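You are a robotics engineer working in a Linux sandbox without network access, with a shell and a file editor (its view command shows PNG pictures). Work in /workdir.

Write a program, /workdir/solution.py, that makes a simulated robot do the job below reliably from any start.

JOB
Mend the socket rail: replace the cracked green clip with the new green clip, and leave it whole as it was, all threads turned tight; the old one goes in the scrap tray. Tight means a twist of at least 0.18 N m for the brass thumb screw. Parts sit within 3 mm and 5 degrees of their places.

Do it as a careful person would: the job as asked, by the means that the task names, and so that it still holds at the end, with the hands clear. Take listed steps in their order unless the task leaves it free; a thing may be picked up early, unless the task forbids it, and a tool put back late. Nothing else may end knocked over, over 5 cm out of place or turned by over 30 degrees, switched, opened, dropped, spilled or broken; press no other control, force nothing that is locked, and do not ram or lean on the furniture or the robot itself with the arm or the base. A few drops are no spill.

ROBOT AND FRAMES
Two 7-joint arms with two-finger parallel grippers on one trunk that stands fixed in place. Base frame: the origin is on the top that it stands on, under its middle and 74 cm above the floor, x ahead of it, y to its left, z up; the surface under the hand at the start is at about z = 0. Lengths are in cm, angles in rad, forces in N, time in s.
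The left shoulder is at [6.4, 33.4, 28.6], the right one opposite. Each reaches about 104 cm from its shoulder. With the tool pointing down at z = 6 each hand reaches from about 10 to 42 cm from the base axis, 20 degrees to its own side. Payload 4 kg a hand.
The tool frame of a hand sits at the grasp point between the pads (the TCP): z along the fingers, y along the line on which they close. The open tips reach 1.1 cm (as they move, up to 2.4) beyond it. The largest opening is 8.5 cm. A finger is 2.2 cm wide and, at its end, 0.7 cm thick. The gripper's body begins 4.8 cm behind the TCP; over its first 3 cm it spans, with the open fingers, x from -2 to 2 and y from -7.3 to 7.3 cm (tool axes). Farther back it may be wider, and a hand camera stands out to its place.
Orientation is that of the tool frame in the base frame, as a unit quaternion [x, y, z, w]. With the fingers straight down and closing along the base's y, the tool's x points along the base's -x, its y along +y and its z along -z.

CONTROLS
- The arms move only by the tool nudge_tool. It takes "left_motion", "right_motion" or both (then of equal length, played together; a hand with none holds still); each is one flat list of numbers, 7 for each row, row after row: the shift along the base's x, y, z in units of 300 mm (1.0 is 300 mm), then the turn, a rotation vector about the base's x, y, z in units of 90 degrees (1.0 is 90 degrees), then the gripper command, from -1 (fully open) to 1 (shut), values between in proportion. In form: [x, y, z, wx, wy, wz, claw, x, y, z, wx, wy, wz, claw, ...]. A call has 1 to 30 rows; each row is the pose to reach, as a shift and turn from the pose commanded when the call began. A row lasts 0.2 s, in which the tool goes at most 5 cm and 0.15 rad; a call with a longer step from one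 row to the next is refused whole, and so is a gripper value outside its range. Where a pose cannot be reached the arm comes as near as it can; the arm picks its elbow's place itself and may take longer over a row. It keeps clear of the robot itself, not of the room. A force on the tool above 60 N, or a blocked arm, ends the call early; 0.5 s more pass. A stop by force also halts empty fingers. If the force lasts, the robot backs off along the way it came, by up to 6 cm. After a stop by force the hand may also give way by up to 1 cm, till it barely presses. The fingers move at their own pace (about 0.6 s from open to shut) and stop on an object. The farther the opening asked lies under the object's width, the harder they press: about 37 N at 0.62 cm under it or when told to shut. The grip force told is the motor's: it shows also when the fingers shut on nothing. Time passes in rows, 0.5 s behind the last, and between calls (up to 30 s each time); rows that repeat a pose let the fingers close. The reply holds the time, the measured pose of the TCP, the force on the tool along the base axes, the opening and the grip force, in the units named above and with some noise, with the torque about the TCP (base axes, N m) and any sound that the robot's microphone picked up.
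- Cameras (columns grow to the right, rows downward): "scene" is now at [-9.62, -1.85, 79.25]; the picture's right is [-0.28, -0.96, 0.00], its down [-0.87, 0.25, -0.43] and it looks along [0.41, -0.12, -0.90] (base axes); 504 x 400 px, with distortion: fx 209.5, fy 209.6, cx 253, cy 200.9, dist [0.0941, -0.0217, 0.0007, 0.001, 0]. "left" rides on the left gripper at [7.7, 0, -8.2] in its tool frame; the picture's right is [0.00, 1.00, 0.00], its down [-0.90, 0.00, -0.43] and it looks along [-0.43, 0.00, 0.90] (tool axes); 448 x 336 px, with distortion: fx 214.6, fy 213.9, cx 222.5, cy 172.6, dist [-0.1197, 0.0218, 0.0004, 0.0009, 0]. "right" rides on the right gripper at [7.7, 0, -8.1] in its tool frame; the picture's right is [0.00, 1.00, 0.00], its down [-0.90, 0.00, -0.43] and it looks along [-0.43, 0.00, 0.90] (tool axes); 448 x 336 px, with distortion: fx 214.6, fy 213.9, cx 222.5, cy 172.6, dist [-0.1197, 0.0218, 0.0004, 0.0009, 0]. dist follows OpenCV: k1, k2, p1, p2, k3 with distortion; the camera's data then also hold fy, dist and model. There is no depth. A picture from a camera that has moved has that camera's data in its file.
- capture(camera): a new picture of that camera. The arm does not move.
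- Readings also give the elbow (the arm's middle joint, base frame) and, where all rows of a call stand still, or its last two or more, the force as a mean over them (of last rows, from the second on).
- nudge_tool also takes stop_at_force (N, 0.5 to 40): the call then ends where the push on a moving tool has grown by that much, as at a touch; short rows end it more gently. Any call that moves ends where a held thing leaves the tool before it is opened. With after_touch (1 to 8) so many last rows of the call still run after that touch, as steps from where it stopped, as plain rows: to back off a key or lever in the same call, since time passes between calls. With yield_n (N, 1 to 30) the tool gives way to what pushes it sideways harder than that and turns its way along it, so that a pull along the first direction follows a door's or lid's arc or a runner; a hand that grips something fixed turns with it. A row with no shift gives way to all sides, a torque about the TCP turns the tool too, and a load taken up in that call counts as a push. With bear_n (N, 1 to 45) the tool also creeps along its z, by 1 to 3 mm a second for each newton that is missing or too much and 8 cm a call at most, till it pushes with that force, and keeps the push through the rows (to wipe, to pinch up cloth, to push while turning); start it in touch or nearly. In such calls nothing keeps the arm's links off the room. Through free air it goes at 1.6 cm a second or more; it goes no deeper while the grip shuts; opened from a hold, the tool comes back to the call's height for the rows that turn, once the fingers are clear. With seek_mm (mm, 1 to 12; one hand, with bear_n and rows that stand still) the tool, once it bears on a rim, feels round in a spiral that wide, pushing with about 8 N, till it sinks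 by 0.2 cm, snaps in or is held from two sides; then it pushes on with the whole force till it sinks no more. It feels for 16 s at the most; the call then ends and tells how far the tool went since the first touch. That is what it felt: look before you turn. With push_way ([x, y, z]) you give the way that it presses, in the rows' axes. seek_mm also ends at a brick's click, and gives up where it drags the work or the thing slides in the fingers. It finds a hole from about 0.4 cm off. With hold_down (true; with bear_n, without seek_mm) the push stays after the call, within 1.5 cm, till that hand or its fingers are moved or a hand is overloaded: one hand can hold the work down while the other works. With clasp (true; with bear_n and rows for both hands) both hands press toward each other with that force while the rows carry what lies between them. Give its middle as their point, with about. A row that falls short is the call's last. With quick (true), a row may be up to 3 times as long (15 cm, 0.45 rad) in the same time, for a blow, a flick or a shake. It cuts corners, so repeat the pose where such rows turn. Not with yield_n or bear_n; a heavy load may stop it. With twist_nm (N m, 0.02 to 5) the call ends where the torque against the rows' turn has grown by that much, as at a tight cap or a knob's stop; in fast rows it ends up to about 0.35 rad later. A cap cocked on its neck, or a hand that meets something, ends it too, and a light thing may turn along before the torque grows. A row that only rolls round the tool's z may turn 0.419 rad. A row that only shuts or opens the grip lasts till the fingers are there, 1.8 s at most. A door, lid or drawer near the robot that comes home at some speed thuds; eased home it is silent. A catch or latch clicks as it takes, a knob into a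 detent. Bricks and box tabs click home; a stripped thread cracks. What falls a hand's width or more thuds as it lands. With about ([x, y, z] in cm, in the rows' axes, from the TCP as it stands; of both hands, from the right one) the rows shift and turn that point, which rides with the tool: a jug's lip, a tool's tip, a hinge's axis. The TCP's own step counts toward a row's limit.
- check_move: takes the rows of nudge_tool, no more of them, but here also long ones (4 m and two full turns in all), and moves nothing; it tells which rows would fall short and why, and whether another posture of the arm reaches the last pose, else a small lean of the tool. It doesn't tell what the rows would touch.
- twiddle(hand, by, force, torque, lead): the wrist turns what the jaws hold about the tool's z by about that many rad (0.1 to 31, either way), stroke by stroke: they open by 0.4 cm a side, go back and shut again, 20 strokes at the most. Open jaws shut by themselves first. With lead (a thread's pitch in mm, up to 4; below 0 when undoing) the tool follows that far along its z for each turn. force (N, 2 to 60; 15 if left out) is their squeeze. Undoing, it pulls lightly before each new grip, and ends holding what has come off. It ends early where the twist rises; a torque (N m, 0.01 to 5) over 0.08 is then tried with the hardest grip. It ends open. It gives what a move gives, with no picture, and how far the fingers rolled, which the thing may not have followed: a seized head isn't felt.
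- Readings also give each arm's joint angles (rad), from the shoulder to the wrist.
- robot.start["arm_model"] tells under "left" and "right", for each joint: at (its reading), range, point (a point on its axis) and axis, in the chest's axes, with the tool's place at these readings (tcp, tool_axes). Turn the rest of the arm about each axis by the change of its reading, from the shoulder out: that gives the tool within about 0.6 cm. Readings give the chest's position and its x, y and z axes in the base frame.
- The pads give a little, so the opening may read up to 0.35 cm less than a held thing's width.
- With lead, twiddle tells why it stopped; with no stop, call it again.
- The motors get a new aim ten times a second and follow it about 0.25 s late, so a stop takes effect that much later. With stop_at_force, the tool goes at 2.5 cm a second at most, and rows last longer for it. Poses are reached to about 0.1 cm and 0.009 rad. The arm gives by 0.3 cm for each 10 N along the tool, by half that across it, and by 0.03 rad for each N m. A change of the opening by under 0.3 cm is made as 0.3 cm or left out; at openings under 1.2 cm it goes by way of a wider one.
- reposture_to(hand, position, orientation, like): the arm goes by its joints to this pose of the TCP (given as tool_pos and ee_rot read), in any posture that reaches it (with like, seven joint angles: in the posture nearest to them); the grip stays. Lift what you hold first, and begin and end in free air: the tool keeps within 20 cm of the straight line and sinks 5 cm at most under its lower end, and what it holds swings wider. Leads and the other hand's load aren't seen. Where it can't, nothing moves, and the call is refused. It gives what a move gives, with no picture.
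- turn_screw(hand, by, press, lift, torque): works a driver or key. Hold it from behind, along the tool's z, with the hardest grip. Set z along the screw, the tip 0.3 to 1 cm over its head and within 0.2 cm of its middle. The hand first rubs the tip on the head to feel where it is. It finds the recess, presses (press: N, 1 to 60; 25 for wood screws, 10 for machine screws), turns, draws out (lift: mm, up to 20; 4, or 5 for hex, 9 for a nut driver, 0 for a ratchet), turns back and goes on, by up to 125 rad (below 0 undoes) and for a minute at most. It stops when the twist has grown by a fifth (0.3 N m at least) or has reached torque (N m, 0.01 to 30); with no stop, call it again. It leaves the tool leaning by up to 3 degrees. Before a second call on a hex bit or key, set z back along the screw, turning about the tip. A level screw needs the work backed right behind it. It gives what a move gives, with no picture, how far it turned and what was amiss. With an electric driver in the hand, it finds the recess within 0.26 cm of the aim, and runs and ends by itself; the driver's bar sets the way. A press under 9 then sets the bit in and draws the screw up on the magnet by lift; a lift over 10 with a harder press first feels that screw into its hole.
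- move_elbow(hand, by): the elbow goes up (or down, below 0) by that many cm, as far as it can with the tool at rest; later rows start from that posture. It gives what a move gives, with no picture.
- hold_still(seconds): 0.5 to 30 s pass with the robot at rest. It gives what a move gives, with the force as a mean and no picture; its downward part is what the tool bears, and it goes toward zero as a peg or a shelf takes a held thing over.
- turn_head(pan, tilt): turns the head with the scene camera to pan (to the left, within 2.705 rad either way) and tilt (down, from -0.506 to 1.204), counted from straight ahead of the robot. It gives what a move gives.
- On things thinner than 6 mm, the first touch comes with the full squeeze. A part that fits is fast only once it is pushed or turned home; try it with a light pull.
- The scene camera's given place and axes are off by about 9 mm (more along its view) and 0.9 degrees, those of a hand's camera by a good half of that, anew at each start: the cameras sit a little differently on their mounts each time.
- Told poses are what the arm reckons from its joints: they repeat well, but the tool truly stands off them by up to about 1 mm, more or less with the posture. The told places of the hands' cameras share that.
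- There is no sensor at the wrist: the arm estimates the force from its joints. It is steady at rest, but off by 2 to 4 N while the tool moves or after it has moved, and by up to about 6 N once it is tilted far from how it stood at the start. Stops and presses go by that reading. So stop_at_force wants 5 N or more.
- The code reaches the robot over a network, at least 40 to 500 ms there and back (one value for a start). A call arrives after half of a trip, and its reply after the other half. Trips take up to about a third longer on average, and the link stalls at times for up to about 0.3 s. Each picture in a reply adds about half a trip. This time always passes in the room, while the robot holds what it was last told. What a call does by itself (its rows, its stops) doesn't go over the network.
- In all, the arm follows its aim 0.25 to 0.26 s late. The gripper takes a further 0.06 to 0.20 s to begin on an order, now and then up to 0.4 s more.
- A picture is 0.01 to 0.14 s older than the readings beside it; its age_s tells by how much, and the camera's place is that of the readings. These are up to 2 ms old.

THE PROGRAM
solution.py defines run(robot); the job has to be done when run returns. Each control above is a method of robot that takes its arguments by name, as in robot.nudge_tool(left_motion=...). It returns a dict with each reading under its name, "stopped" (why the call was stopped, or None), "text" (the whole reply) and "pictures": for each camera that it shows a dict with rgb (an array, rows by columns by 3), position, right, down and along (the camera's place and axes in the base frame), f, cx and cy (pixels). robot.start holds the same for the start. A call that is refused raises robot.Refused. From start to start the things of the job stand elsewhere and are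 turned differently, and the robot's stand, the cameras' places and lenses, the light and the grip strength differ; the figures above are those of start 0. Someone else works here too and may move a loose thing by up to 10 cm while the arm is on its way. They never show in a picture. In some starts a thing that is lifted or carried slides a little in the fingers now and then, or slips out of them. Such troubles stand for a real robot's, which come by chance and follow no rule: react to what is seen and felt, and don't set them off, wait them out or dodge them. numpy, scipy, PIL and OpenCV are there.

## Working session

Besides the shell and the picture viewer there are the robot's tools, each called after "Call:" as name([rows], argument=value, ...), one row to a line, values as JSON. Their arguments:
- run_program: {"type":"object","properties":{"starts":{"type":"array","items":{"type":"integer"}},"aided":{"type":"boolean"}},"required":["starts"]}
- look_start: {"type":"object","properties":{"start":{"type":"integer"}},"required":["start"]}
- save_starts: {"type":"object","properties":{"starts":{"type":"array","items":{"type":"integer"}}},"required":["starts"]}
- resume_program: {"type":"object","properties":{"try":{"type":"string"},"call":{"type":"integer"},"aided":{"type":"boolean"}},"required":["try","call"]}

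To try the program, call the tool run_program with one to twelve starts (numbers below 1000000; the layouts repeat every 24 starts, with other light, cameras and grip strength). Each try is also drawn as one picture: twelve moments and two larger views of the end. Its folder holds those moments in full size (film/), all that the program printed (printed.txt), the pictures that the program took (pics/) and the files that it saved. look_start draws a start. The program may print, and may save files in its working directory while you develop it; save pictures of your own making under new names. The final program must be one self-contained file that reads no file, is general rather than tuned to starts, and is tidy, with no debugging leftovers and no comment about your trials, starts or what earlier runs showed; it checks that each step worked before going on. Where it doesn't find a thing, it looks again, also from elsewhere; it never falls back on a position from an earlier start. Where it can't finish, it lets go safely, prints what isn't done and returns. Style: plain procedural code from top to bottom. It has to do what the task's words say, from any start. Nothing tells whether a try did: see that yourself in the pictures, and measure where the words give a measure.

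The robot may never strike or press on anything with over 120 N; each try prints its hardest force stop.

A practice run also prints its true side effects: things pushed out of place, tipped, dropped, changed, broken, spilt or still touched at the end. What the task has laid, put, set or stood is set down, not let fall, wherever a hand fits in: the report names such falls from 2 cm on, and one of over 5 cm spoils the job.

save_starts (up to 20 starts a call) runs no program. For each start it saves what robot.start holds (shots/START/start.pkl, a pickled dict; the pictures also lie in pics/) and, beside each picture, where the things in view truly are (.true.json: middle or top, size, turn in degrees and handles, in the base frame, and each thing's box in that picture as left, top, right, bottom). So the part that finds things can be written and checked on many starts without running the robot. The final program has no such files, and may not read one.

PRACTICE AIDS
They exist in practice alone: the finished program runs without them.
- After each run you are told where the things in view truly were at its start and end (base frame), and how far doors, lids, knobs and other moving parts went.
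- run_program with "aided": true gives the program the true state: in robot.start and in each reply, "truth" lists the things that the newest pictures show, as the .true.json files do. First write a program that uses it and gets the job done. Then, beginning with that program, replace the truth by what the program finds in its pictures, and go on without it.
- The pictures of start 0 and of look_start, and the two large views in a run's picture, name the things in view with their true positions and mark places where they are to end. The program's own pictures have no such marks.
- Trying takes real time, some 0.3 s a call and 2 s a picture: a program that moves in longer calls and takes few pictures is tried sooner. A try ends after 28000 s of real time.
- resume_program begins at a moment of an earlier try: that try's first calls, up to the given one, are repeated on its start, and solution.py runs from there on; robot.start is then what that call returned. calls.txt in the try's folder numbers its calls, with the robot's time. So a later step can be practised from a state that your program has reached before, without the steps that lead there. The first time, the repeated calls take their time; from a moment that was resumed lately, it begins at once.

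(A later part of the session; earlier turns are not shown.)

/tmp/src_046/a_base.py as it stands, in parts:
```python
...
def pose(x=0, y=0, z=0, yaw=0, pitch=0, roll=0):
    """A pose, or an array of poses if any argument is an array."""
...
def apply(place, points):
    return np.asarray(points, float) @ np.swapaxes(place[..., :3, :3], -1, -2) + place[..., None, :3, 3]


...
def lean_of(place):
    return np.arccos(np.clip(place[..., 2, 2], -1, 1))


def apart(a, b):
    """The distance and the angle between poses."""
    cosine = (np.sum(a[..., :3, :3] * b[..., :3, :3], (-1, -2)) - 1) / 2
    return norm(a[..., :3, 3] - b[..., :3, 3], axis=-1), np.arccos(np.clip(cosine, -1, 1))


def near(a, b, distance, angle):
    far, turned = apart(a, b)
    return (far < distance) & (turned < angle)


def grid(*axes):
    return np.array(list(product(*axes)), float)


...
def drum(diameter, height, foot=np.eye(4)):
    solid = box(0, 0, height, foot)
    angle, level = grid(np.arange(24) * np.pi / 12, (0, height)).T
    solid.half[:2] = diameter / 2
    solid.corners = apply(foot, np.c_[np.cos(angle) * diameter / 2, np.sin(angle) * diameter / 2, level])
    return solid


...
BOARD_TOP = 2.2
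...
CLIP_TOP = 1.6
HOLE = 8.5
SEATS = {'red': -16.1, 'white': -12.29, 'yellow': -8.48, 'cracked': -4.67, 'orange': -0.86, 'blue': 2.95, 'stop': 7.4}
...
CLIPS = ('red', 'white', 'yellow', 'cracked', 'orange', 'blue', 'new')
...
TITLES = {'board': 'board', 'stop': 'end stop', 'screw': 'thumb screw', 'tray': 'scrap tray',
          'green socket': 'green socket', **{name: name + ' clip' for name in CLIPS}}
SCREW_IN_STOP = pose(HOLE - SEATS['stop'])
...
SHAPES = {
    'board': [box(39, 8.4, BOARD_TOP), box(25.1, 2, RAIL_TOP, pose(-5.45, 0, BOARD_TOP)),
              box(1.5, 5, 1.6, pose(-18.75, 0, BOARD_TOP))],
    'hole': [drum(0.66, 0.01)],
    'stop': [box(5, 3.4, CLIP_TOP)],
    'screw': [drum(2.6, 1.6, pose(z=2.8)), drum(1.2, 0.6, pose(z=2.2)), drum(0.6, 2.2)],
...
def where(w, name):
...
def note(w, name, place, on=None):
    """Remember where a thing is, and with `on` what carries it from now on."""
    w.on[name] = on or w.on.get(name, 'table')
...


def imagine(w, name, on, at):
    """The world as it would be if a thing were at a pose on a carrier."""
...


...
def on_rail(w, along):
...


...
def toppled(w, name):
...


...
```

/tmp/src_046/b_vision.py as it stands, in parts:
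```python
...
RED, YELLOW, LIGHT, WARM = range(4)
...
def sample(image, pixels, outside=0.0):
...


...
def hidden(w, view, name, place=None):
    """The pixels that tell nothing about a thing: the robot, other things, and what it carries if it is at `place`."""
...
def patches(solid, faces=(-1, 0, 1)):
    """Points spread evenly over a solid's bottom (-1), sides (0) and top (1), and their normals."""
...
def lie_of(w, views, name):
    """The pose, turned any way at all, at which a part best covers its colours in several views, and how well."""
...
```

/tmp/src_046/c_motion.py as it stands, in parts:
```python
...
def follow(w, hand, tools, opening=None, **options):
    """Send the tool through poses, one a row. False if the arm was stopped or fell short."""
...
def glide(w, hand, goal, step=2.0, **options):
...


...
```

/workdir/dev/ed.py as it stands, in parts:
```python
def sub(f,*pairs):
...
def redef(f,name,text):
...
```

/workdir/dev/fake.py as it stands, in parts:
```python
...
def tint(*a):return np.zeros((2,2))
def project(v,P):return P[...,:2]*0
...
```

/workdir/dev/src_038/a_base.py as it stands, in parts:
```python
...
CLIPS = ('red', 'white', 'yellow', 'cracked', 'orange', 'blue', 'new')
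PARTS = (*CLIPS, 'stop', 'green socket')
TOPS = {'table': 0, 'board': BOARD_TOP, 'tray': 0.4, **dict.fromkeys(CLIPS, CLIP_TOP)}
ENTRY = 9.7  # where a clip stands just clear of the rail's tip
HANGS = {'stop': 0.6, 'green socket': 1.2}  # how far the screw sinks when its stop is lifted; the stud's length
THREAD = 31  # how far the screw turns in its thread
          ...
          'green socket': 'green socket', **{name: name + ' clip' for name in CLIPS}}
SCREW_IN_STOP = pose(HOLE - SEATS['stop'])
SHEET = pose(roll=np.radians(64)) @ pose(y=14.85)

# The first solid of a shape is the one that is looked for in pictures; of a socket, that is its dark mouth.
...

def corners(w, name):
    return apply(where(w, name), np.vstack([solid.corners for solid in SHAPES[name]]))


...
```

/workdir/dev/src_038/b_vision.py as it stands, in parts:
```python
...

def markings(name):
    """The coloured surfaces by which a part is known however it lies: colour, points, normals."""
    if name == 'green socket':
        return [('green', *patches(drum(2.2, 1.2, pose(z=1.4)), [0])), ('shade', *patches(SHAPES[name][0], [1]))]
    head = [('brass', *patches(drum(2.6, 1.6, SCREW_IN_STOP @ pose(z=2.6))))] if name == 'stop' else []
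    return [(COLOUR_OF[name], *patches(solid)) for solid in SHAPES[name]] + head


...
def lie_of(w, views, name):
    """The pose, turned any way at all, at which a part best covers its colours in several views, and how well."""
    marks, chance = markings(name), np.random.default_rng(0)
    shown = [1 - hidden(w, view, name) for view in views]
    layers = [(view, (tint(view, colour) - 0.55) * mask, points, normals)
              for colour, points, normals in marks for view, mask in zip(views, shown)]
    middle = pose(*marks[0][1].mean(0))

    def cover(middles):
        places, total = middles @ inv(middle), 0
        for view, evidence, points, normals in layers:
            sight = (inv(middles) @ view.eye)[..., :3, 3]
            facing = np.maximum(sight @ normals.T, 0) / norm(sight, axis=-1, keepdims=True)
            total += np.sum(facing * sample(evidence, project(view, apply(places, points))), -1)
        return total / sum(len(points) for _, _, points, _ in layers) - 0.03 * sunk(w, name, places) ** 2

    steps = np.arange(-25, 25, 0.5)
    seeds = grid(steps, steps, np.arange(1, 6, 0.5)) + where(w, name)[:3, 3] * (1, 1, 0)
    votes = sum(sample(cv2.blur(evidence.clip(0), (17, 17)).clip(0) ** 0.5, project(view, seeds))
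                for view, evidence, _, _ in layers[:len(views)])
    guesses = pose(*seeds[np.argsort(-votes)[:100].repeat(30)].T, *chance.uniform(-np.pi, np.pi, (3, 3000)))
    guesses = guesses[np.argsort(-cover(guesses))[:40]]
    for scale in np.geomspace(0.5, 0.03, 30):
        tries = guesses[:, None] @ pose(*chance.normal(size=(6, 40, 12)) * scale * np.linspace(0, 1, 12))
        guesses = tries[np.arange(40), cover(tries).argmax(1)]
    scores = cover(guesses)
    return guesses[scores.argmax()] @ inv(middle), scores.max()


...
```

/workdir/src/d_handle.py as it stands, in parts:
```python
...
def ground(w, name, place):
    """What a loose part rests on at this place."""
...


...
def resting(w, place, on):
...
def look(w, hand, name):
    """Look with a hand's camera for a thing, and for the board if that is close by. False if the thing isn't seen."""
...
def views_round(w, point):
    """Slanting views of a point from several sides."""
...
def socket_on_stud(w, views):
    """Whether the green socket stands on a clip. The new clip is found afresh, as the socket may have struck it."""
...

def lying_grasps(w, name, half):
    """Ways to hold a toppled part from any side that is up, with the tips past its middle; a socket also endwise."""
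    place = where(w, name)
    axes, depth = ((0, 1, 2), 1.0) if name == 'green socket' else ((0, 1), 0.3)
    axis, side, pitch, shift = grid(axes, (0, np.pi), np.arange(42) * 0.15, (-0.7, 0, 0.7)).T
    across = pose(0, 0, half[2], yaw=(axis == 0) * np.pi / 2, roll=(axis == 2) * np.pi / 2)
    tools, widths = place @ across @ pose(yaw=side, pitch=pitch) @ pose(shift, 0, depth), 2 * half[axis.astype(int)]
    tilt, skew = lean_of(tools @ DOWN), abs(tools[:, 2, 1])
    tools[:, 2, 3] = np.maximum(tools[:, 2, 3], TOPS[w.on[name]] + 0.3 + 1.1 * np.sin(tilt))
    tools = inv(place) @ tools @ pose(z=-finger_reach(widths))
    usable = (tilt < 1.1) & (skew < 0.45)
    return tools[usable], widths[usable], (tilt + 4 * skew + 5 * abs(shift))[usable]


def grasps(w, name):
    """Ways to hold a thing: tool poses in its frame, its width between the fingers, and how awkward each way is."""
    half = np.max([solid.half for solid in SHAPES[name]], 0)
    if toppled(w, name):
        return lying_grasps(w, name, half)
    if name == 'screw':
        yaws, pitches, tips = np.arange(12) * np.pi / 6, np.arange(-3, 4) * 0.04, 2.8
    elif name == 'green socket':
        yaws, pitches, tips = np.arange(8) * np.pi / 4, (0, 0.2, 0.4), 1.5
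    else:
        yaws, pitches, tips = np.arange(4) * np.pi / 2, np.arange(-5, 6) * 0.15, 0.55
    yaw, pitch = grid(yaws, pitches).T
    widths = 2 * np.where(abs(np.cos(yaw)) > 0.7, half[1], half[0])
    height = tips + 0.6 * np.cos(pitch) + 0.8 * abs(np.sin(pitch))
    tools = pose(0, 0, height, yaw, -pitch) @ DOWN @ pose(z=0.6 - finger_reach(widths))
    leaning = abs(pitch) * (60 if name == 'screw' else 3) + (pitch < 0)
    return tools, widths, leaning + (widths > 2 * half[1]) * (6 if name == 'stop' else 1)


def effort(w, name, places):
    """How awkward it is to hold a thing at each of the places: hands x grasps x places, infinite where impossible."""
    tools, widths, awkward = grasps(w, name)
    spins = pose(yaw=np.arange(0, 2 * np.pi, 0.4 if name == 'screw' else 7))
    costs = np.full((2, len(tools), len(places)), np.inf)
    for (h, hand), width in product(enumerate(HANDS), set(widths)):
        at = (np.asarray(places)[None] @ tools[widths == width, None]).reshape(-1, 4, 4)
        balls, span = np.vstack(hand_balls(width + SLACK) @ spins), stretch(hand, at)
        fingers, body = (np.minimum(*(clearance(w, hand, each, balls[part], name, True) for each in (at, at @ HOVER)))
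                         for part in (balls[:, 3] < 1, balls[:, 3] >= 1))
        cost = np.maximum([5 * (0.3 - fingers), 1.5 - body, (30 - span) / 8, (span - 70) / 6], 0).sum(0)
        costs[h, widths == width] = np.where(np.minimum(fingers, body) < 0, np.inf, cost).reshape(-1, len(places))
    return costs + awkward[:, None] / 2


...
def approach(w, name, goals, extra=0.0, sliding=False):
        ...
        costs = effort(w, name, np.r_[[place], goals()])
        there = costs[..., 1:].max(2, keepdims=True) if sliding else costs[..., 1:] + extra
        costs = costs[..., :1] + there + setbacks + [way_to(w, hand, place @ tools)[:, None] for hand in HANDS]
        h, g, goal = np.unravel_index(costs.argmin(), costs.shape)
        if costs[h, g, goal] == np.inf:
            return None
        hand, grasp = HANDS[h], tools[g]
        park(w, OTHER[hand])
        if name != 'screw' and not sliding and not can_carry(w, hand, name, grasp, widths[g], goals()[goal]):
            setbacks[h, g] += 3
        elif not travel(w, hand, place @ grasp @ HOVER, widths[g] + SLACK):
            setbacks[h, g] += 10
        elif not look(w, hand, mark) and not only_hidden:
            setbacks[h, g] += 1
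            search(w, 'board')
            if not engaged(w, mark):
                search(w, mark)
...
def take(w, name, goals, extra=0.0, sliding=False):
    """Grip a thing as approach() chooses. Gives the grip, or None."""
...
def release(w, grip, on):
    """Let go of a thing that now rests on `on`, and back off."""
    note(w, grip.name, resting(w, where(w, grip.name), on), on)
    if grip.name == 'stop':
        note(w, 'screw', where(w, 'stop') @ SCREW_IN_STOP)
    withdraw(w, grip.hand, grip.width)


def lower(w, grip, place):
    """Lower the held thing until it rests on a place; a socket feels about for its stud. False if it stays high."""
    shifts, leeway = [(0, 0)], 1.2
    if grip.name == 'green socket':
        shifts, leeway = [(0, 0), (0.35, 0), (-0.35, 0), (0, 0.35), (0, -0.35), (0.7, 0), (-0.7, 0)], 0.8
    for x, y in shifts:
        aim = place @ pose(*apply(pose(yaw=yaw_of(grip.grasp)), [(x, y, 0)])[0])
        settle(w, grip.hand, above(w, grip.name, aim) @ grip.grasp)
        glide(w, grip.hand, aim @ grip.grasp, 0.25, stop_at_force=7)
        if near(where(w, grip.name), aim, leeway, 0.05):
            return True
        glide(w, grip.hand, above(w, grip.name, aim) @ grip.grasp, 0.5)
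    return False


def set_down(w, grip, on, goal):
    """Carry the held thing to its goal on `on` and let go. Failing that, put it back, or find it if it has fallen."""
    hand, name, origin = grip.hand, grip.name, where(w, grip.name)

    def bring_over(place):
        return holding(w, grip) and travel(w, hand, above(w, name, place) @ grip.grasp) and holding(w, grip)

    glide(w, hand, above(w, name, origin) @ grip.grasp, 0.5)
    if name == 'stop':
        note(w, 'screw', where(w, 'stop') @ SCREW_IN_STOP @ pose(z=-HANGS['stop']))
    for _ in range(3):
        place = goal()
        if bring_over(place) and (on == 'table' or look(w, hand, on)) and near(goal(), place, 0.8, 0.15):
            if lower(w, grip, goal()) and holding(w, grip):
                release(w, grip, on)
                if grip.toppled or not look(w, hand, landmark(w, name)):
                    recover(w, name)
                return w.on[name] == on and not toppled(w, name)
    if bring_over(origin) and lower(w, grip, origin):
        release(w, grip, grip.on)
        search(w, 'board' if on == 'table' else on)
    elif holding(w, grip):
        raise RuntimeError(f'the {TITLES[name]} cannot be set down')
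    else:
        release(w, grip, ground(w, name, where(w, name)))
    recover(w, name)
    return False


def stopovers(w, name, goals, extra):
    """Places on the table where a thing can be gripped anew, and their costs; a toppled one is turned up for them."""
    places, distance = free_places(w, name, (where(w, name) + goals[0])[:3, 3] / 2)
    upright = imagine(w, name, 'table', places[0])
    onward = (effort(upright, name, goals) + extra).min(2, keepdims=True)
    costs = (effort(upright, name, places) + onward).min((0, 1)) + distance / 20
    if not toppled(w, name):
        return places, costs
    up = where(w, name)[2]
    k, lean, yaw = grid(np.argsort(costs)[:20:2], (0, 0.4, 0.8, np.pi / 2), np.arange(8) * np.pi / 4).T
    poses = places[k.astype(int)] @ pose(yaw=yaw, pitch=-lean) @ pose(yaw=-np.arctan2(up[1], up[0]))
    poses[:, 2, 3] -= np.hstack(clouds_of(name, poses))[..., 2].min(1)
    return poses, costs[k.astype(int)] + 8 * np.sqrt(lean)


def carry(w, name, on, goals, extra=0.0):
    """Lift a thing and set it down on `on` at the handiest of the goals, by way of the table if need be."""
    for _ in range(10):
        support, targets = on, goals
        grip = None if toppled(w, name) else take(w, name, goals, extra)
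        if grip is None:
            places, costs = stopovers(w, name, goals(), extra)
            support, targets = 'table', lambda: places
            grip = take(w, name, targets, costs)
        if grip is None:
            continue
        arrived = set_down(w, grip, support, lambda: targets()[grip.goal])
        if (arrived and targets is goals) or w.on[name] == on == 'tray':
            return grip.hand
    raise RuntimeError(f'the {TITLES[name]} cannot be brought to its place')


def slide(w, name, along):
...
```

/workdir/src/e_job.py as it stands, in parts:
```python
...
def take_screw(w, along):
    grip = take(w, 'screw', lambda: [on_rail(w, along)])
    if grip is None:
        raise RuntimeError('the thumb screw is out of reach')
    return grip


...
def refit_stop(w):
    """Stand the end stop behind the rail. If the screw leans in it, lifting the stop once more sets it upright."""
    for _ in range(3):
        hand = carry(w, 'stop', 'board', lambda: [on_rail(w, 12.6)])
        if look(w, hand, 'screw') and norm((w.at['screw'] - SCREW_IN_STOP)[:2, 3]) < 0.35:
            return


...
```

View /workdir/pics/a.png

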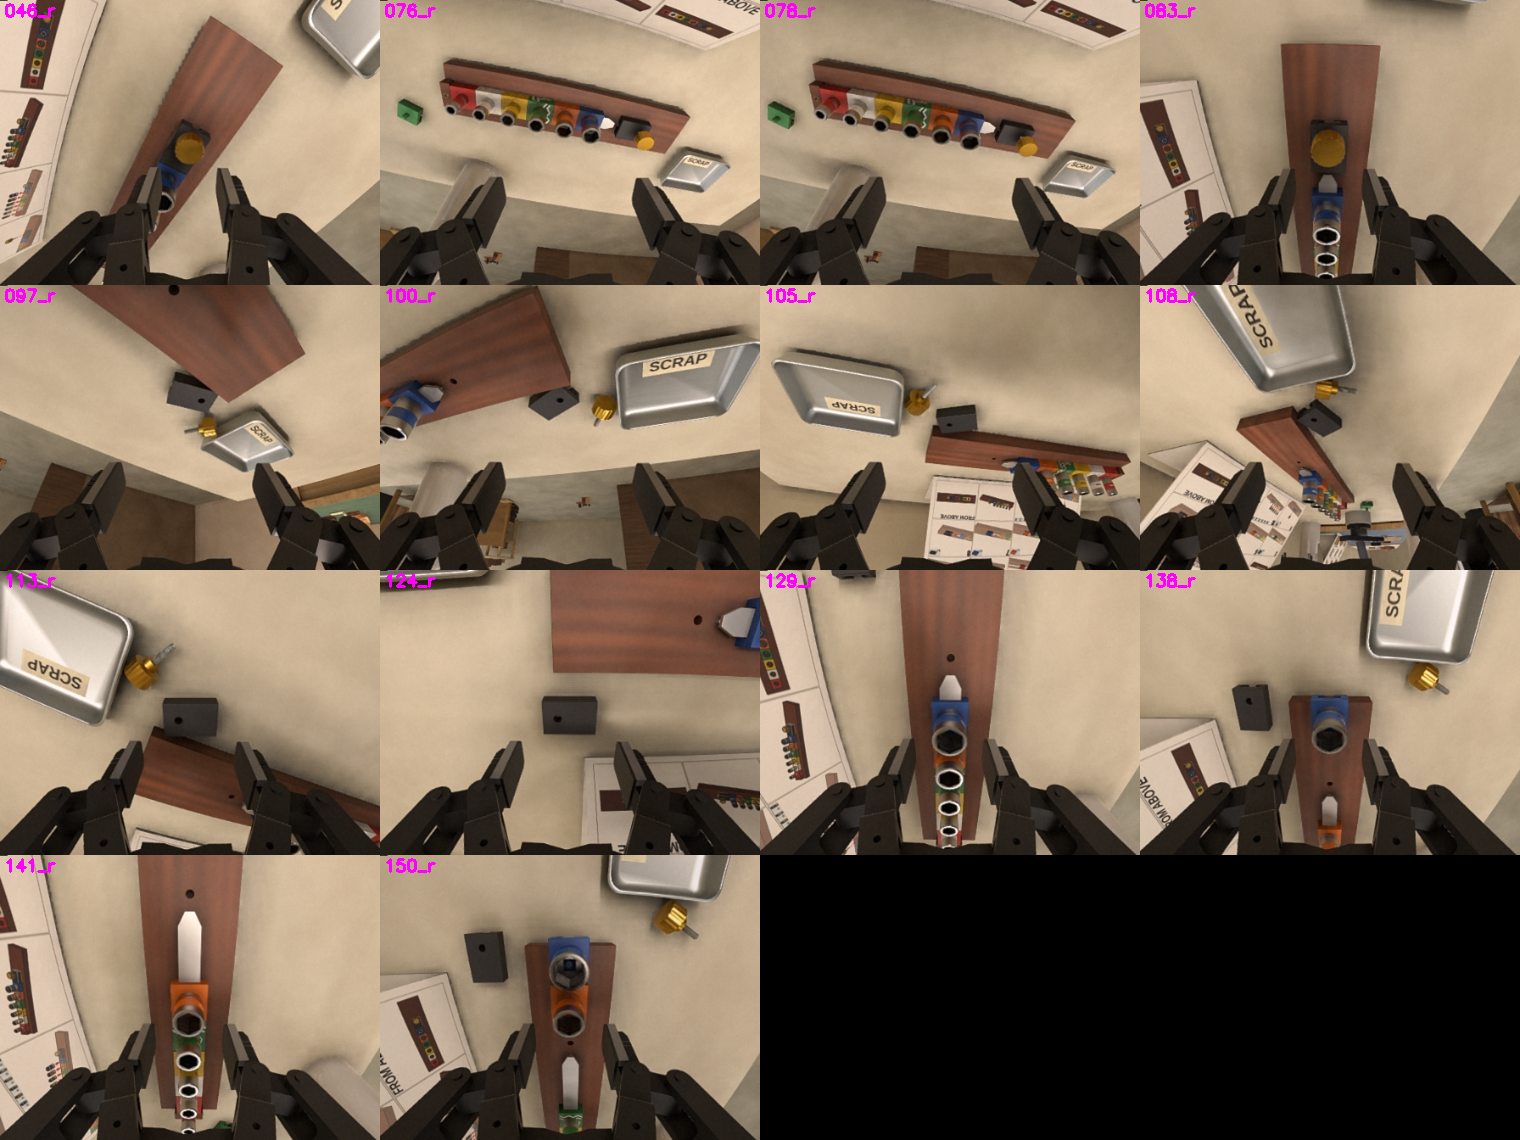

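```bash
cd /workdir && cat src/z_dev.py mk.sh fk.sh; echo ------; cat dev/xdrop.py; echo ------; cat dev/rec.py; echo ------; cat dev/lie.py; echo -----; cat dev/ed.py; ls dev
```

```text
# ================= DEV HOOKS (logging only) =================
import pickle, os, sys, traceback, time
_LOG = open('log.txt', 'w', buffering=1); _N = [0]; _T = {}; _W = [None]
_TN = {'board': 'socket rail board', 'cracked': 'cracked green clip', 'new': 'green clip', 'stop': 'end stop', 'screw': 'brass thumb screw',
       **{c: c + ' clip' for c in ('red', 'white', 'yellow', 'orange', 'blue')}, **{c + ' socket': c + '-banded socket' for c in SOCKETS}}
def _log(*a):
    print('%6.1f' % (_W[0].told['t'] if _W[0] else 0), *a, file=_LOG)
def _r(v, n=2):
    return np.round(np.asarray(v, float), n).tolist()
def _err(w, name):
    if name not in w.on: return ''
    P = where(w, name); rel = inv(where(w, 'board')) @ P if 'board' in w.on and name != 'board' else P
    s = 'at %s y%.1f' % (_r(rel[:3, 3]), np.degrees(yaw_of(rel))) + (' lean%.0f' % np.degrees(lean_of(P)) if lean_of(P) > .01 else '')
    t = _T.get(_TN.get(name))
    if t:
        c = corners(w, name); m = P[:3, 3] + P[:3, 2] * max(x.corners[:, 2].max() for x in SHAPES[name]) / 2
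        s += ' ERR %s dz %.2f dyaw %.1f tilt %s' % (_r(m[:2] - t['centre'][:2]), c[:, 2].min() - t['foot_top_z'][0], (np.degrees(yaw_of(P)) - t['yaw'] + 90) % 180 - 90, t['tilt'])
    return s
def _swing(told, h):
    T = where(SimpleNamespace(told=told), h); a = T[:3, 3] - WRIST * T[:3, 2] - SHOULDER[h]; a /= norm(a)
    e = np.array(told[h + '_elbow']) - SHOULDER[h]; s = np.cross([0, 0, 1], a); s /= norm(s)
    return np.degrees(np.arctan2(e @ s, e @ np.cross(a, s)))
class _Spy:
    def __init__(s, r): s.r = r; s.start = r.start; s.Refused = r.Refused; s.n = 0
    def __getattr__(s, k):
        def call(**a):
            out = getattr(s.r, k)(**a); s.n += 1
            if k == 'capture':
                t = out.get('truth') or []
                _T.clear(); _T.update({x['name']: x for x in (t.get('things', t) if isinstance(t, dict) else t)})
                s.pic = out['pictures'][a['camera']]
                return out
            h = a.get('hand') or ('left' if 'left_motion' in a else 'right')
            extra = [x for x in out['text'].split('\n') if not x.startswith(('left_', 'right_', 't:', 'chest', 'head', 'truth', 'left joints allow', 'right joints allow'))]
            who = [f.name for f in traceback.extract_stack()[-7:-1] if f.name not in ('follow', 'wrapped', 'glide')][-2:]
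            if h + '_tool_pos' in out:
                print('%6.1f' % out['t'], '   #%d' % s.n, k[:5], h[0], '/'.join(who), _r(out[h + '_tool_pos']), 'f', _r(out[h + '_ft_force'], 1), 'w', out[h + '_gripper_width'], out[h + '_grip_force'],
                  'sw%.0f' % _swing(out, h), 'q7 %.2f' % out[h + '_joint angles'][6], ('STOP ' + out['stopped']) if out['stopped'] else '', ('!! ' + str(extra)) if extra else '', file=_LOG)
            return out
        return call
def _wrap(name, before=None, after=None):
    f = globals().get(name)
    if f is None: return
    def wrapped(w, *a, **k):
        _W[0] = w
        if before: before(w, *a, **k)
        r = f(w, *a, **k)
        if after: after(r, w, *a, **k)
        return r
    globals()[name] = wrapped
def _state(w):
    d = {k: v for k, v in vars(w).items() if k != 'robot'}; d['told'] = {k: v for k, v in w.told.items() if k != 'pictures'}
    return d
def _cap(r, w, camera):
    _N[0] += 1; os.makedirs('v', exist_ok=True)
    pickle.dump(dict(w=_state(w), pic=dict(w.robot.pic), camera=camera, truth=dict(_T), call=w.robot.n), open('v/%03d.pkl' % _N[0], 'wb'))
_wrap('capture', None, _cap)
def _extra(r, w, hand, opening):
    if w.told[hand + '_grip_force'] > 8: capture(w, hand); _log('  inhand v%d' % _N[0])
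_wrap('set_jaws', None, _extra)
_SUP = []
_wrap('fit', None, lambda r, w, *a, **k: _SUP.append(round(float(r[1]), 2)))
_wrap('see', lambda *a, **k: _SUP.clear(), lambda r, w, view, name, *a, **k: _log('  see v%d' % _N[0], view.camera[0], name, 'ok' if r else 'MISS', _SUP, _err(w, name)))
_wrap('calibrate', None, lambda r, w, hand, *a: _log('calibrate', hand, r, _r(w.trim[hand][:3, 3]), _r(np.degrees(Rotation.from_matrix(w.trim[hand][:3, :3]).as_rotvec()))))
_wrap('route', None, lambda r, w, hand, *a: r is None and _log('NOROUTE', hand))
_wrap('follow', None, lambda r, w, hand, tools, *a, **k: (not r or apart(where(w, hand), tools[-1])[0] > .15) and _log('SHORT' if not r else 'off', _r(apart(where(w, hand), tools[-1]), 3)))
_wrap('approach', None, lambda r, w, name, *a, **k: _log('approach', name, r and (r.hand, round(np.degrees(yaw_of(r.grasp))), round(np.degrees(np.arcsin(r.grasp[2, 0]))))))
_wrap('holding', None, lambda r, w, grip: r or _log('NOTHELD', grip.name, w.told[grip.hand + '_gripper_width']))
def _lie(r, w, views, name):
    P = r[0]; t = _T.get(_TN[name]); m = P[:3, 3] + P[:3, 2] * max(x.corners[:, 2].max() for x in SHAPES[name]) / 2
    _log('LIE v%d' % _N[0], name, 'score %.3f' % r[1], _r(m), 'lean %.0f yaw %.0f' % (np.degrees(lean_of(P)), np.degrees(yaw_of(P))), 'TRUE', t and (t['centre'], t['tilt'], t['yaw']))
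_wrap('lie_of', None, _lie)
for _n in ('search', 'carry', 'slide', 'recover'):
    _wrap(_n, lambda w, name, *a, _n=_n, **k: _log(_n.upper(), name))
def _step(title, f):
    def g(w):
        _W[0] = w; _log('STEP', title, 'call', w.robot.n); pickle.dump(_state(w), open('state%d.pkl' % w.robot.n, 'wb')); f(w)
    return title, g
STEPS = [_step(*s) for s in STEPS]
_run = run
def run(robot):
    try:
        if robot.start['t'] > 1:
            import glob
            for f in sorted(glob.glob('/workdir/runs/*/state*.pkl'))[::-1]:
                d = pickle.load(open(f, 'rb'))
                if abs(d['told']['t'] - robot.start['t']) < 8 and all(norm(np.subtract(d['told'][h + '_tool_pos'], robot.start[h + '_tool_pos'])) < .3 for h in HANDS): break
            else: print('no state'); return
            title = [l for l in open(os.path.dirname(f) + '/log.txt') if 'STEP' in l and l.split()[-1] == f.split('state')[-1][:-4]][0]
            k = [t in title for t, _ in STEPS].index(True); d.pop('told')
            STEPS[:k] = [('load', lambda w: vars(w).update(d))]
        _run(_Spy(robot))
    except Exception: print(traceback.format_exc()[-900:])
cat src/[a-z]_*.py > solution.py; [ -n "$1" ] && echo "$1" >> solution.py; python -m py_compile solution.py
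export OMP_NUM_THREADS=1 OPENBLAS_NUM_THREADS=1; python dev/fake.py $(seq 0 11) > /tmp/f1.txt 2>&1 & python dev/fake.py $(seq 12 23) > /tmp/f2.txt 2>&1; wait; cat /tmp/f1.txt /tmp/f2.txt | sed 's/Not done.*//; s/The socket rail is mended.//' | paste - - | cut -c1-300
------
# practice only: open the fingers in mid-carry at given board-frame spots, to exercise the recovery
_travel=travel
def travel(w,hand,goal,opening=None):
    held=[n for n in w.on if w.on[n]==hand]
    if held and DROPS.get(held[0]):
        x,y=DROPS[held[0]].pop(0);p=apply(where(w,'board'),[(x,y,0)])[0];T=where(w,hand)
        up=max(0,goal[2,3]-T[2,3]);glide(w,hand,pose(z=up)@T)
        glide(w,hand,pose(*(p-where(w,held[0])[:3,3])[:2])@where(w,hand));j=w.jaws[hand]
        set_jaws(w,hand,j+1.8);glide(w,hand,pose(z=1.5)@where(w,hand));set_jaws(w,hand,j);_log('DROPPED',held[0]);return False
    return _travel(w,hand,goal,opening)
------
# replay recover() on all logged view sets
exec(open('/workdir/dev/env.py').read())
import re
TN={'cracked': 'cracked green clip', 'new': 'green clip', 'stop': 'end stop','green socket':'green-banded socket'}
for a in sys.argv[1:]:
    for l in open('/workdir/runs/'+a.replace('_','_start')+'/log.txt'):
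        m=re.search(r'LIE v(\d+) (.*?) score',l)
        if not m: continue
        n=int(m[1]);wv=[load(a,k) for k in range(n-3,n+1)];w=wv[-1][0];views=[v for _,v in wv];views_round=lambda w,p:views
        try: recover(w,m[2])
        except RuntimeError as e: print(e)
        out=[]
        for name in {m[2],'green socket','new'} if m[2] in('new','green socket') else [m[2]]:
            t=[v.truth[TN[name]] for v in views if TN[name] in v.truth];P=where(w,name);c=P[:3,3]+P[:3,2]*max(x.corners[:,2].max() for x in SHAPES[name])/2
            if t: out.append('%s on %s err %.2f lean %.0f/%d'%(name[:5],w.on[name],norm(c-t[-1]['centre']),np.degrees(lean_of(P)),t[-1]['tilt']))
        print(a,n,m[2][:5],'|',' | '.join(sorted(out)))
------
# lie.py run:lastview:name ...  replay lie_of, draw crops
exec(open('/workdir/dev/env.py').read())
TN={'cracked': 'cracked green clip', 'new': 'green clip', 'stop': 'end stop','green socket':'green-banded socket'}
def replay(run,n,name,ims=None):
    wv=[load(run,k) for k in range(n-3,n+1)];w=wv[-1][0];views=[v for _,v in wv]
    for w_,v in wv: v.blind=hidden(w_,v,name)
    t0=time.time();P,s=lie_of(w,views,name);t=[v.truth[TN[name]] for v in views if TN[name] in v.truth]
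    m=P[:3,3]+P[:3,2]*max(x.corners[:,2].max() for x in SHAPES[name])/2
    print(run,n,name,'score %.3f'%s,'err',t and (m-t[-1]['centre']).round(2),'lean %.0f'%np.degrees(lean_of(P)),'true',t and t[-1]['tilt'],'axis',P[:3,2].round(2),'moved',t and round(norm(np.subtract(t[0]['centre'],t[-1]['centre'])),1),'%.0fs'%(time.time()-t0))
    for v in views if ims is not None else ():
        c=project(v,m);M=np.array([[4,0,140-4*c[0]],[0,4,140-4*c[1]]]);im=cv2.warpAffine(((v.rgb/255)**.8*255).astype(np.uint8),M,(280,280),flags=cv2.INTER_CUBIC)
        for k,cl in enumerate(clouds_of(name,P)): cv2.polylines(im,[cv2.convexHull(((project(v,cl)-c)*4+140).astype(np.int32))],True,[(255,0,255),(0,255,255)][k])
        ims.append(im)
if __name__=='__main__':
    import re
    ims=[]
    for a in sys.argv[1:]:
        p=a.split(':')
        for l in open('/workdir/runs/'+p[0].replace('_','_start')+'/log.txt'):
            m=re.search(r'LIE v(\d+) (.*?) score',l)
            if m and (len(p)<2 or m[1] in p[1].split(',')): replay(p[0],int(m[1]),m[2],ims)
    sheet(ims[:24],4)
-----
def sub(f,*pairs):
    f='/workdir/src/'+[n for n in __import__('os').listdir('/workdir/src') if n.startswith(f)][0];s=open(f).read()
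    for a,b in zip(pairs[::2],pairs[1::2]):
        assert s.count(a)==1,(s.count(a),a);s=s.replace(a,b)
    open(f,'w').write(s)
def redef(f,name,text):
    import re
    f='/workdir/src/'+[n for n in __import__('os').listdir('/workdir/src') if n.startswith(f)][0];s=open(f).read()
    m=re.search(r'^def '+name+r'\(.*?(?=\n\n\n|\Z)',s,re.S|re.M);assert m,name
    rest=s[m.end():]
    s=s[:m.start()]+text.strip('\n')+(rest or '\n') if text else s[:m.start()-3]+(rest or '\n');open(f,'w').write(s)
ba.py
ba2.py
bd.py
bigerr.py
cal9.pkl
close.py
coarse.pkl
col.py
dist.py
e1.py
e2.py
e3.py
e4.py
e5.py
ed.py
env.py
fake.py
feas.py
finger.pkl
hole.py
layouts.pkl
lib.py
lie.py
m1.py
m2.py
m3.py
own.py
pp.py
raw.py
reach.py
rec.py
reg.py
reg2.py
reg3.py
scr.py
sheet.py
show.py
sock.py
sock2.py
solution_039.py
solution_043.py
solution_048.py
solution_050.py
spin.py
src_024
src_029
src_038
t1.py
t2.py
t3.py
t4.py
t5.py
top.py
trims.pkl
unused.py
v0.py
v1.py
v2.py
v3.py
v4.py
v5.py
vs.py
why.py
x11.py
x11b.py
xdrop.py
xfrom.py
z.py
```

```bash
cd /workdir && cp -r src dev/src_050 && cat dev/env.py dev/own.py; python - <<'E'
from PIL import Image
import numpy as np,cv2
d='runs/050_start554/pics/'
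items=[('097',228,143),('100',235,143),('105',210,148),('108',222,137),('113',195,135),('124',222,170),('292',224,175),('305',222,168),('300',222,205),('314',222,205),('300',390,45),('329',390,45)]
ims=[]
for n,x,y in items:
    im=np.array(Image.open(d+n+'_right.png').convert('RGB')).astype(float)
    im=((im/255)**.7*255).astype(np.uint8)
    s=3.4
    ims.append(cv2.warpAffine(im,np.array([[s,0,190-s*x],[0,s,190-s*y]]),(380,380),flags=cv2.INTER_CUBIC))
Image.fromarray(np.vstack([np.hstack(ims[k:k+4]) for k in (0,4,8)])).save('pics/a.png')
E
```

```text
import sys,pickle,json,time,glob
from PIL import Image
for f in sorted(glob.glob('/workdir/src/[a-y]*.py')): exec(compile(open(f).read(),f,'exec'))
def world(start):
    return SimpleNamespace(told=start,on={},at={},trim={c:np.eye(4) for c in HANDS+('scene',)})
def start_of(s): return pickle.load(open(f'/workdir/shots/{s}/start.pkl','rb'))
def truth_of(s): return {t['name']:t for t in json.load(open(f'/workdir/shots/{s}/pics/000_scene.true.json'))['things']}
def draw(view,items,sc=1,mask=None,gam=1):
    im=(view.rgb/255.)**gam*255
    if mask is not None: im=im*(1-.3*mask[...,None])+mask[...,None]*np.array([40,0,60])
    im=cv2.resize(im.clip(0,255).astype(np.uint8),None,fx=sc,fy=sc,interpolation=cv2.INTER_CUBIC)
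    for P in items:
        for q in (project(view,P)+.5)*sc-.5:
            if 0<=q[0]<im.shape[1]-1 and 0<=q[1]<im.shape[0]-1: im[int(round(q[1])),int(round(q[0]))]=(0,255,255)
    return im
def sheet(ims,cols,out='/workdir/pics/a.png'):
    h=max(i.shape[0] for i in ims);w=max(i.shape[1] for i in ims)
    W=np.zeros((h*((len(ims)+cols-1)//cols),w*cols,3),np.uint8)
    for k,i in enumerate(ims):W[h*(k//cols):h*(k//cols)+i.shape[0],w*(k%cols):w*(k%cols)+i.shape[1]]=i
    Image.fromarray(W).save(out)
def xyz(T): return None if T is None else [round(float(v),2) for v in (*T[:3,3],np.degrees(yaw_of(T)))]
def six(T): return np.r_[T[:3,3],np.degrees(Rotation.from_matrix(T[:3,:3]).as_rotvec())].round(2)
np.set_printoptions(suppress=True,linewidth=170)
def load(run,n):
    run=run if run.startswith('/') else '/workdir/runs/'+run.replace('_','_start') if 'start' not in run else '/workdir/runs/'+run
    d=pickle.load(open(f'{run}/v/{int(n):03d}.pkl','rb'));w=SimpleNamespace(**d['w']);v=new_view(w,d['camera'],d['pic']);v.truth=d['truth'];v.pic=d['pic'];return w,v
def zoom(w,v,name,P,size=760,radius=3,pad=14,both=True):
    pts=apply(P,outline(w,v,name,P));px=project(v,pts[:,0]);ok=(px>0).all(1)&(px<v.rgb.shape[1::-1]).all(1)
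    lo=np.maximum(px[ok].min(0)-pad,0).astype(int);hi=np.minimum(px[ok].max(0)+pad,v.rgb.shape[1::-1]).astype(int);sc=max(1,int(size/(hi-lo).max()))
    t=tint(v,COLOUR_OF[name]);e,_,sh,fo=edges(v,t,hidden(w,v,name),pts,radius)[:4];out=[]
    for im in ((v.rgb/255)**.75*255,np.dstack([t*200]*3))[:1+both]:
        im=cv2.resize(im[lo[1]:hi[1],lo[0]:hi[0]].astype(np.uint8),None,fx=sc,fy=sc,interpolation=cv2.INTER_CUBIC)
        for Q,c in ((px[sh],(0,255,255)),(e[fo&sh],(255,0,255))):
            for q in (Q-lo+.5)*sc-.5: cv2.circle(im,(int(round(q[0])),int(round(q[1]))),1,c,-1)
        out.append(im)
    return out
# helpers to replay the clean program's own pictures
exec(open('/workdir/dev/env.py').read())
def picture(run,n,cam='*'):
    f=glob.glob('/workdir/runs/%s/pics/%03d_%s.png'%(run.replace('_','_start'),n,cam))[0];p=json.load(open(f[:-3]+'json'));p['rgb']=np.array(Image.open(f).convert('RGB'));return f.split('_')[-1][:-4],p
MOUNT=pose(7.7,0,-8.15);MOUNT[:3,:3]=Rotation.from_matrix(np.c_[[0,1,0],[-.9011,0,-.4337],[-.4337,0,.9011]]).as_matrix()
def own(w,run,n,cam='*'):
    cam,p=picture(run,n,cam);v=new_view(w,cam,p)
    if cam in HANDS:
        T=v.eye@inv(w.trim[cam])@inv(MOUNT);w.told[cam+'_tool_pos']=T[:3,3];w.told[cam+'_ee_rot']=Rotation.from_matrix(T[:3,:3]).as_quat();w.told[cam+'_gripper_width']=4.7
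        o=OTHER[cam];w.told[o+'_tool_pos']=SHOULDER[o]+(-25,0,20);w.told[o+'_elbow']=SHOULDER[o]+(0,0,40)
    return v
```

View /workdir/pics/a.png

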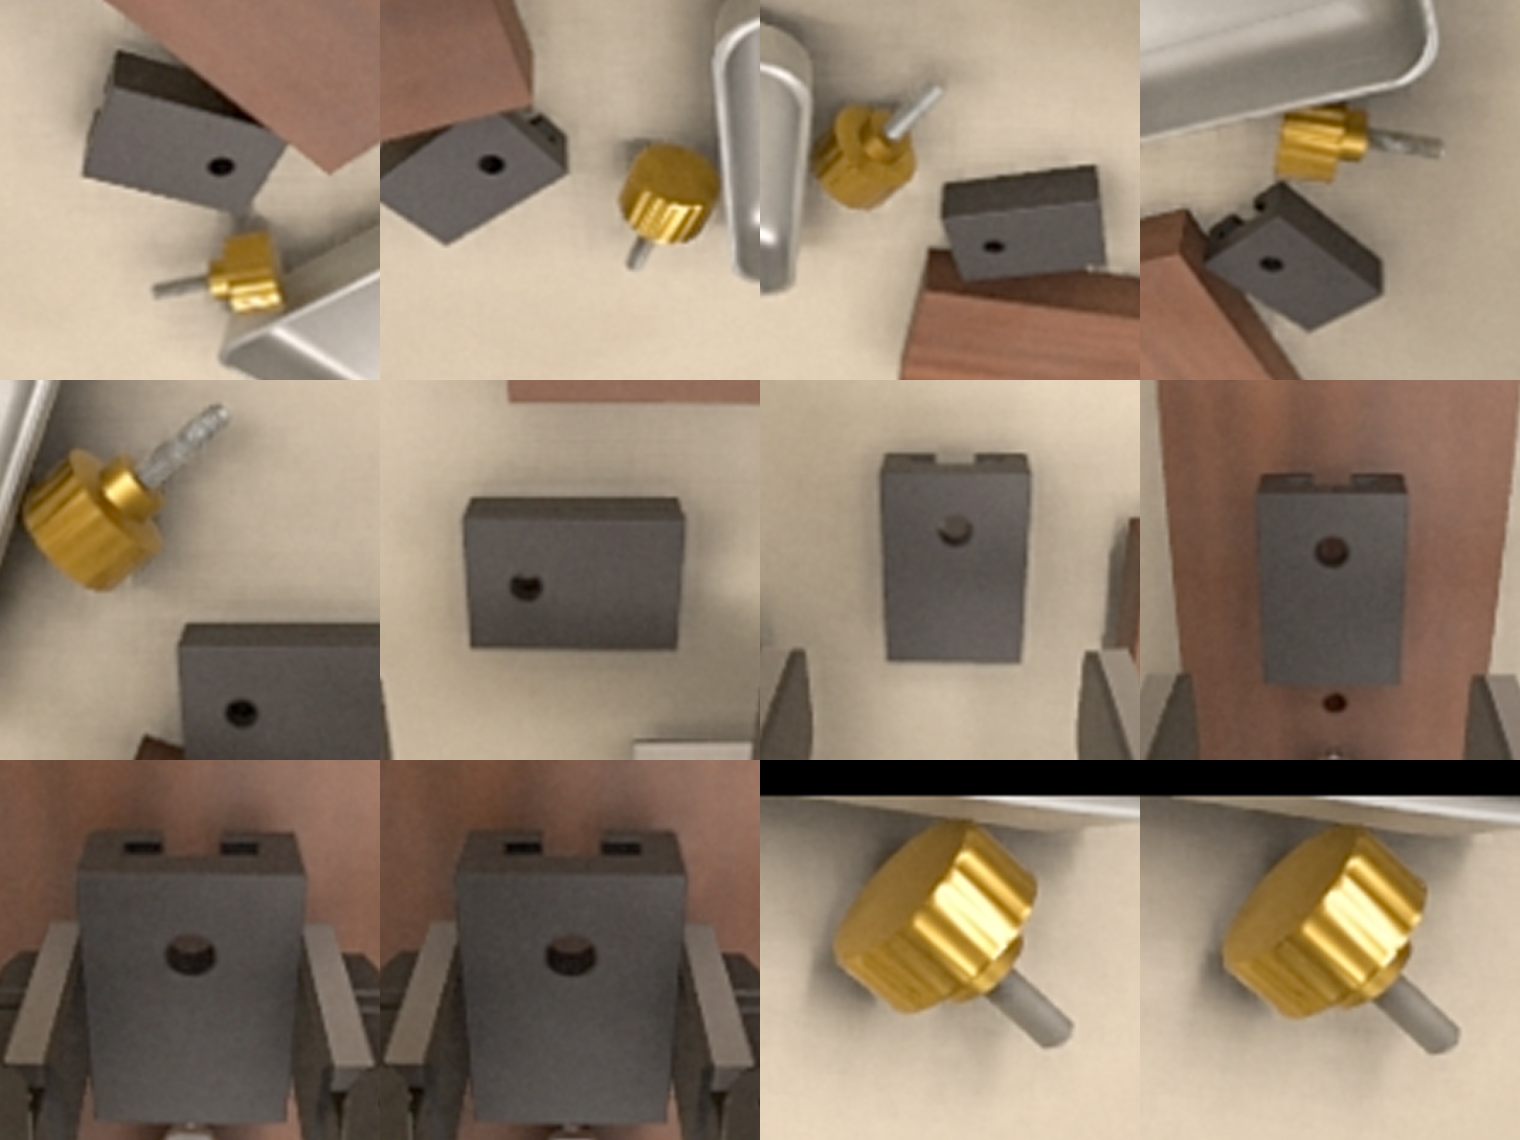

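```bash
cd /workdir && python - <<'E'
exec(open('dev/ed.py').read())
sub('a',
"TOPS = {'table': 0, 'board': BOARD_TOP, 'tray': 0.4, **dict.fromkeys(CLIPS, CLIP_TOP)}",
"TOPS = {'table': 0, 'board': BOARD_TOP, 'tray': 0.4, 'stop': 0, **dict.fromkeys(CLIPS, CLIP_TOP)}",
"HANGS = {'stop': 0.6, 'green socket': 1.2}  # how far the screw sinks when its stop is lifted; the stud's length",
"HANGS = {'stop': 0.6, 'green socket': 1.2, 'screw': CLIP_TOP}  # how far a part is lifted before all of it is clear",
"PARTS = (*CLIPS, 'stop', 'green socket')\n",
"PARTS = (*CLIPS, 'stop', 'green socket')\nROUND = ('screw', 'green socket')\n",
"SCREW_IN_STOP = pose(HOLE - SEATS['stop'])\n",
"SCREW_IN_STOP = pose(HOLE - SEATS['stop'])\nSCREW_LAID = pose(3.6, 0, 1.3, pitch=-np.pi / 2)  # out of the end stop, it lies level on its knob\n")
sub('b',
"def markings(name):","def markings(w, name):",
"""    head = [('brass', *patches(drum(2.6, 1.6, SCREW_IN_STOP @ pose(z=2.6))))] if name == 'stop' else []
""",
"""    if name == 'screw':
        return [(colour, *patches(solid)) for colour, solid in zip(('brass', 'brass', 'steel'), SHAPES[name])]
    head = [('brass', *patches(drum(2.6, 1.6, SCREW_IN_STOP @ pose(z=2.6))))] if name == w.on['screw'] else []
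""",
"markings(name), np","markings(w, name), np")
redef('d','recover','''
def screw_in_stop(w, views):
    """Whether the screw's knob shows where it would be if the screw stood in the end stop."""
    seated = imagine(w, 'screw', 'stop', SCREW_IN_STOP)
    knob = apply(where(seated, 'screw'), [(0, 0, 3.4)])
    signs = [(tint(view, 'brass') - 0.4) * (1 - hidden(seated, view, 'screw')) for view in views]
    if sum(sample(sign, project(view, knob)) for sign, view in zip(signs, views)) <= 0:
        return False
    note(w, 'screw', where(seated, 'screw'), 'stop')
    return True


def way_round(views, place):
    """The bare end stop fills the same space four ways round; its hole and its groove are darker than its faces."""
    places = place @ pose(0, 0, 0.8, *grid((0, np.pi), [0], (0, np.pi)).T) @ pose(z=-0.8)
    marks = np.r_[apply(SCREW_IN_STOP, [(0, 0, CLIP_TOP)]), grid((-2, 0, 2), [0], [0])]
    merit = 0
    for view in views:
        left, middle, right = (sample(view.hue[..., LIGHT], project(view, apply(places, marks + (0, y, 0))))
                               for y in (-1, 0, 1))
        facing = ((inv(places) @ view.eye)[:, 2:3, 3] - 0.8) * (marks[:, 2] - 0.8) > 3
        merit += np.sum(facing * (np.minimum(left, right) - middle - 0.1), 1)
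    return places[merit.argmax()]


def recover(w, name):
    """Find a part that has fallen, however it lies, and the socket or the screw that may have come off it."""
    stance = SCREW_LAID if name == 'screw' else np.eye(4)
    for _ in range(4):
        last = where(w, name)
        views = views_round(w, last[:3, 3])
        if (name == 'green socket' and socket_on_stud(w, views)) or (name == 'screw' and screw_in_stop(w, views)):
            return
        note(w, name, last, 'table')
        place, score = lie_of(w, views, name)
        if name in ROUND:  # its y may as well be level
            place = place @ pose(yaw=np.arctan2(place[2, 1], place[2, 0]))
        if bare(w, name):
            place = way_round(views, place)
        if score > 0.012:
            foot = place @ inv(stance)
            on = ground(w, name, foot)
            note(w, name, resting(w, foot, on) @ stance if lean_of(foot) < 0.25 else place, on)
            if apart(place, last)[0] < 7:
                break
    else:
        raise RuntimeError(f'the {TITLES[name]} has fallen and is nowhere to be seen')
    if name == 'new' and w.on['green socket'] != 'cracked':
        recover(w, 'green socket')
    if name == w.on['screw'] and not screw_in_stop(w, views):
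        recover(w, 'screw')
        if bare(w, name):
            recover(w, name)
''')
sub('a',
"def corners(w, name):",
'''def bare(w, name):
    """Whether a part is the end stop and has lost its screw."""
    return name == 'stop' and w.on['screw'] != 'stop'


def corners(w, name):''')
sub('d',
"def lying_grasps(w, name, half):","def lying_grasps(w, name, body):",
"""    place = where(w, name)
    axes, depth = ((0, 1, 2), 1.0) if name == 'green socket' else ((0, 1), 0.3)
""",
"""    place, half = where(w, name), body.half
    axes, depth = range(3 if name == 'green socket' else 2), 1.0 if name in ROUND else 0.3
""",
"across = pose(0, 0, half[2], yaw=(axis == 0) * np.pi / 2,","across = body.middle @ pose(yaw=(axis == 0) * np.pi / 2,",
"""    half = np.max([solid.half for solid in SHAPES[name]], 0)
    if toppled(w, name):
        return lying_grasps(w, name, half)
""",
"""    body = max(SHAPES[name], key=lambda solid: solid.half.prod())
    if toppled(w, name):
        return lying_grasps(w, name, body)
""",
"> 0.7, half[1], half[0])","> 0.7, body.half[1], body.half[0])",
"(widths > 2 * half[1])","(widths > widths.min())",
"0.4 if name == 'screw' else 7))","0.4 if w.on[name] == 'stop' else 7))",
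"if name != 'screw' and not sliding and not can_carry","if not sliding and not can_carry",
"    if grip.name == 'stop':\n        note(w, 'screw'","    if grip.name == w.on['screw']:\n        note(w, 'screw'",
"    if name == 'stop':\n        note(w, 'screw'","    if name == w.on['screw']:\n        note(w, 'screw'",
"""        glide(w, grip.hand, aim @ grip.grasp, 0.25, stop_at_force=7)
""",
"""        glide(w, grip.hand, aim @ grip.grasp, 0.25, stop_at_force=7)
        if grip.name == 'screw' and not near(where(w, 'screw'), aim, 0.8, 0.05):
            follow(w, grip.hand, [where(w, grip.hand)] * 2, bear_n=8, seek_mm=8, push_way=[0, 0, -1])
""",
"""    upright = imagine(w, name, 'table', places[0])
    onward = (effort(upright, name, goals) + extra).min(2, keepdims=True)
    costs = (effort(upright, name, places) + onward).min((0, 1)) + distance / 20
    if not toppled(w, name):
""",
"""    if name == 'screw':
        places = places @ pose(yaw=2.4 * np.arange(len(places))) @ SCREW_LAID
    halfway = imagine(w, name, 'table', places[0])
    onward = (effort(halfway, name, goals) + extra).min(2, keepdims=True)
    costs = (effort(halfway, name, places) + onward).min((0, 1)) + distance / 20
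    if name == 'screw' or not toppled(w, name):
""",
"""        grip = None if toppled(w, name) else take(w, name, goals, extra)
""",
"""        ready = name == 'screw' or not (toppled(w, name) or bare(w, name))
        grip = take(w, name, goals, extra) if ready else None
""",
"""            return grip.hand
""",
"""            return grip.hand
        if arrived and bare(w, name):
            carry(w, 'screw', name, lambda: where(w, name) @ SCREW_IN_STOP @ pose(yaw=np.arange(12) * np.pi / 6))
""")
sub('e',
"lambda: [on_rail(w, along)])","lambda: [on_rail(w, along)], sliding=True)",
"""        if look(w, hand, 'screw') and norm((w.at['screw'] - SCREW_IN_STOP)[:2, 3]) < 0.35:
""",
"""        if not look(w, hand, 'screw'):
            recover(w, 'stop')
        elif norm((w.at['screw'] - SCREW_IN_STOP)[:2, 3]) < 0.35:
""")
E
bash mk.sh 'STEPS[3:]=[_step("end",lambda w:0)]'; awk 'length>120' src/[a-e]*.py
```

```text
(no output)
```

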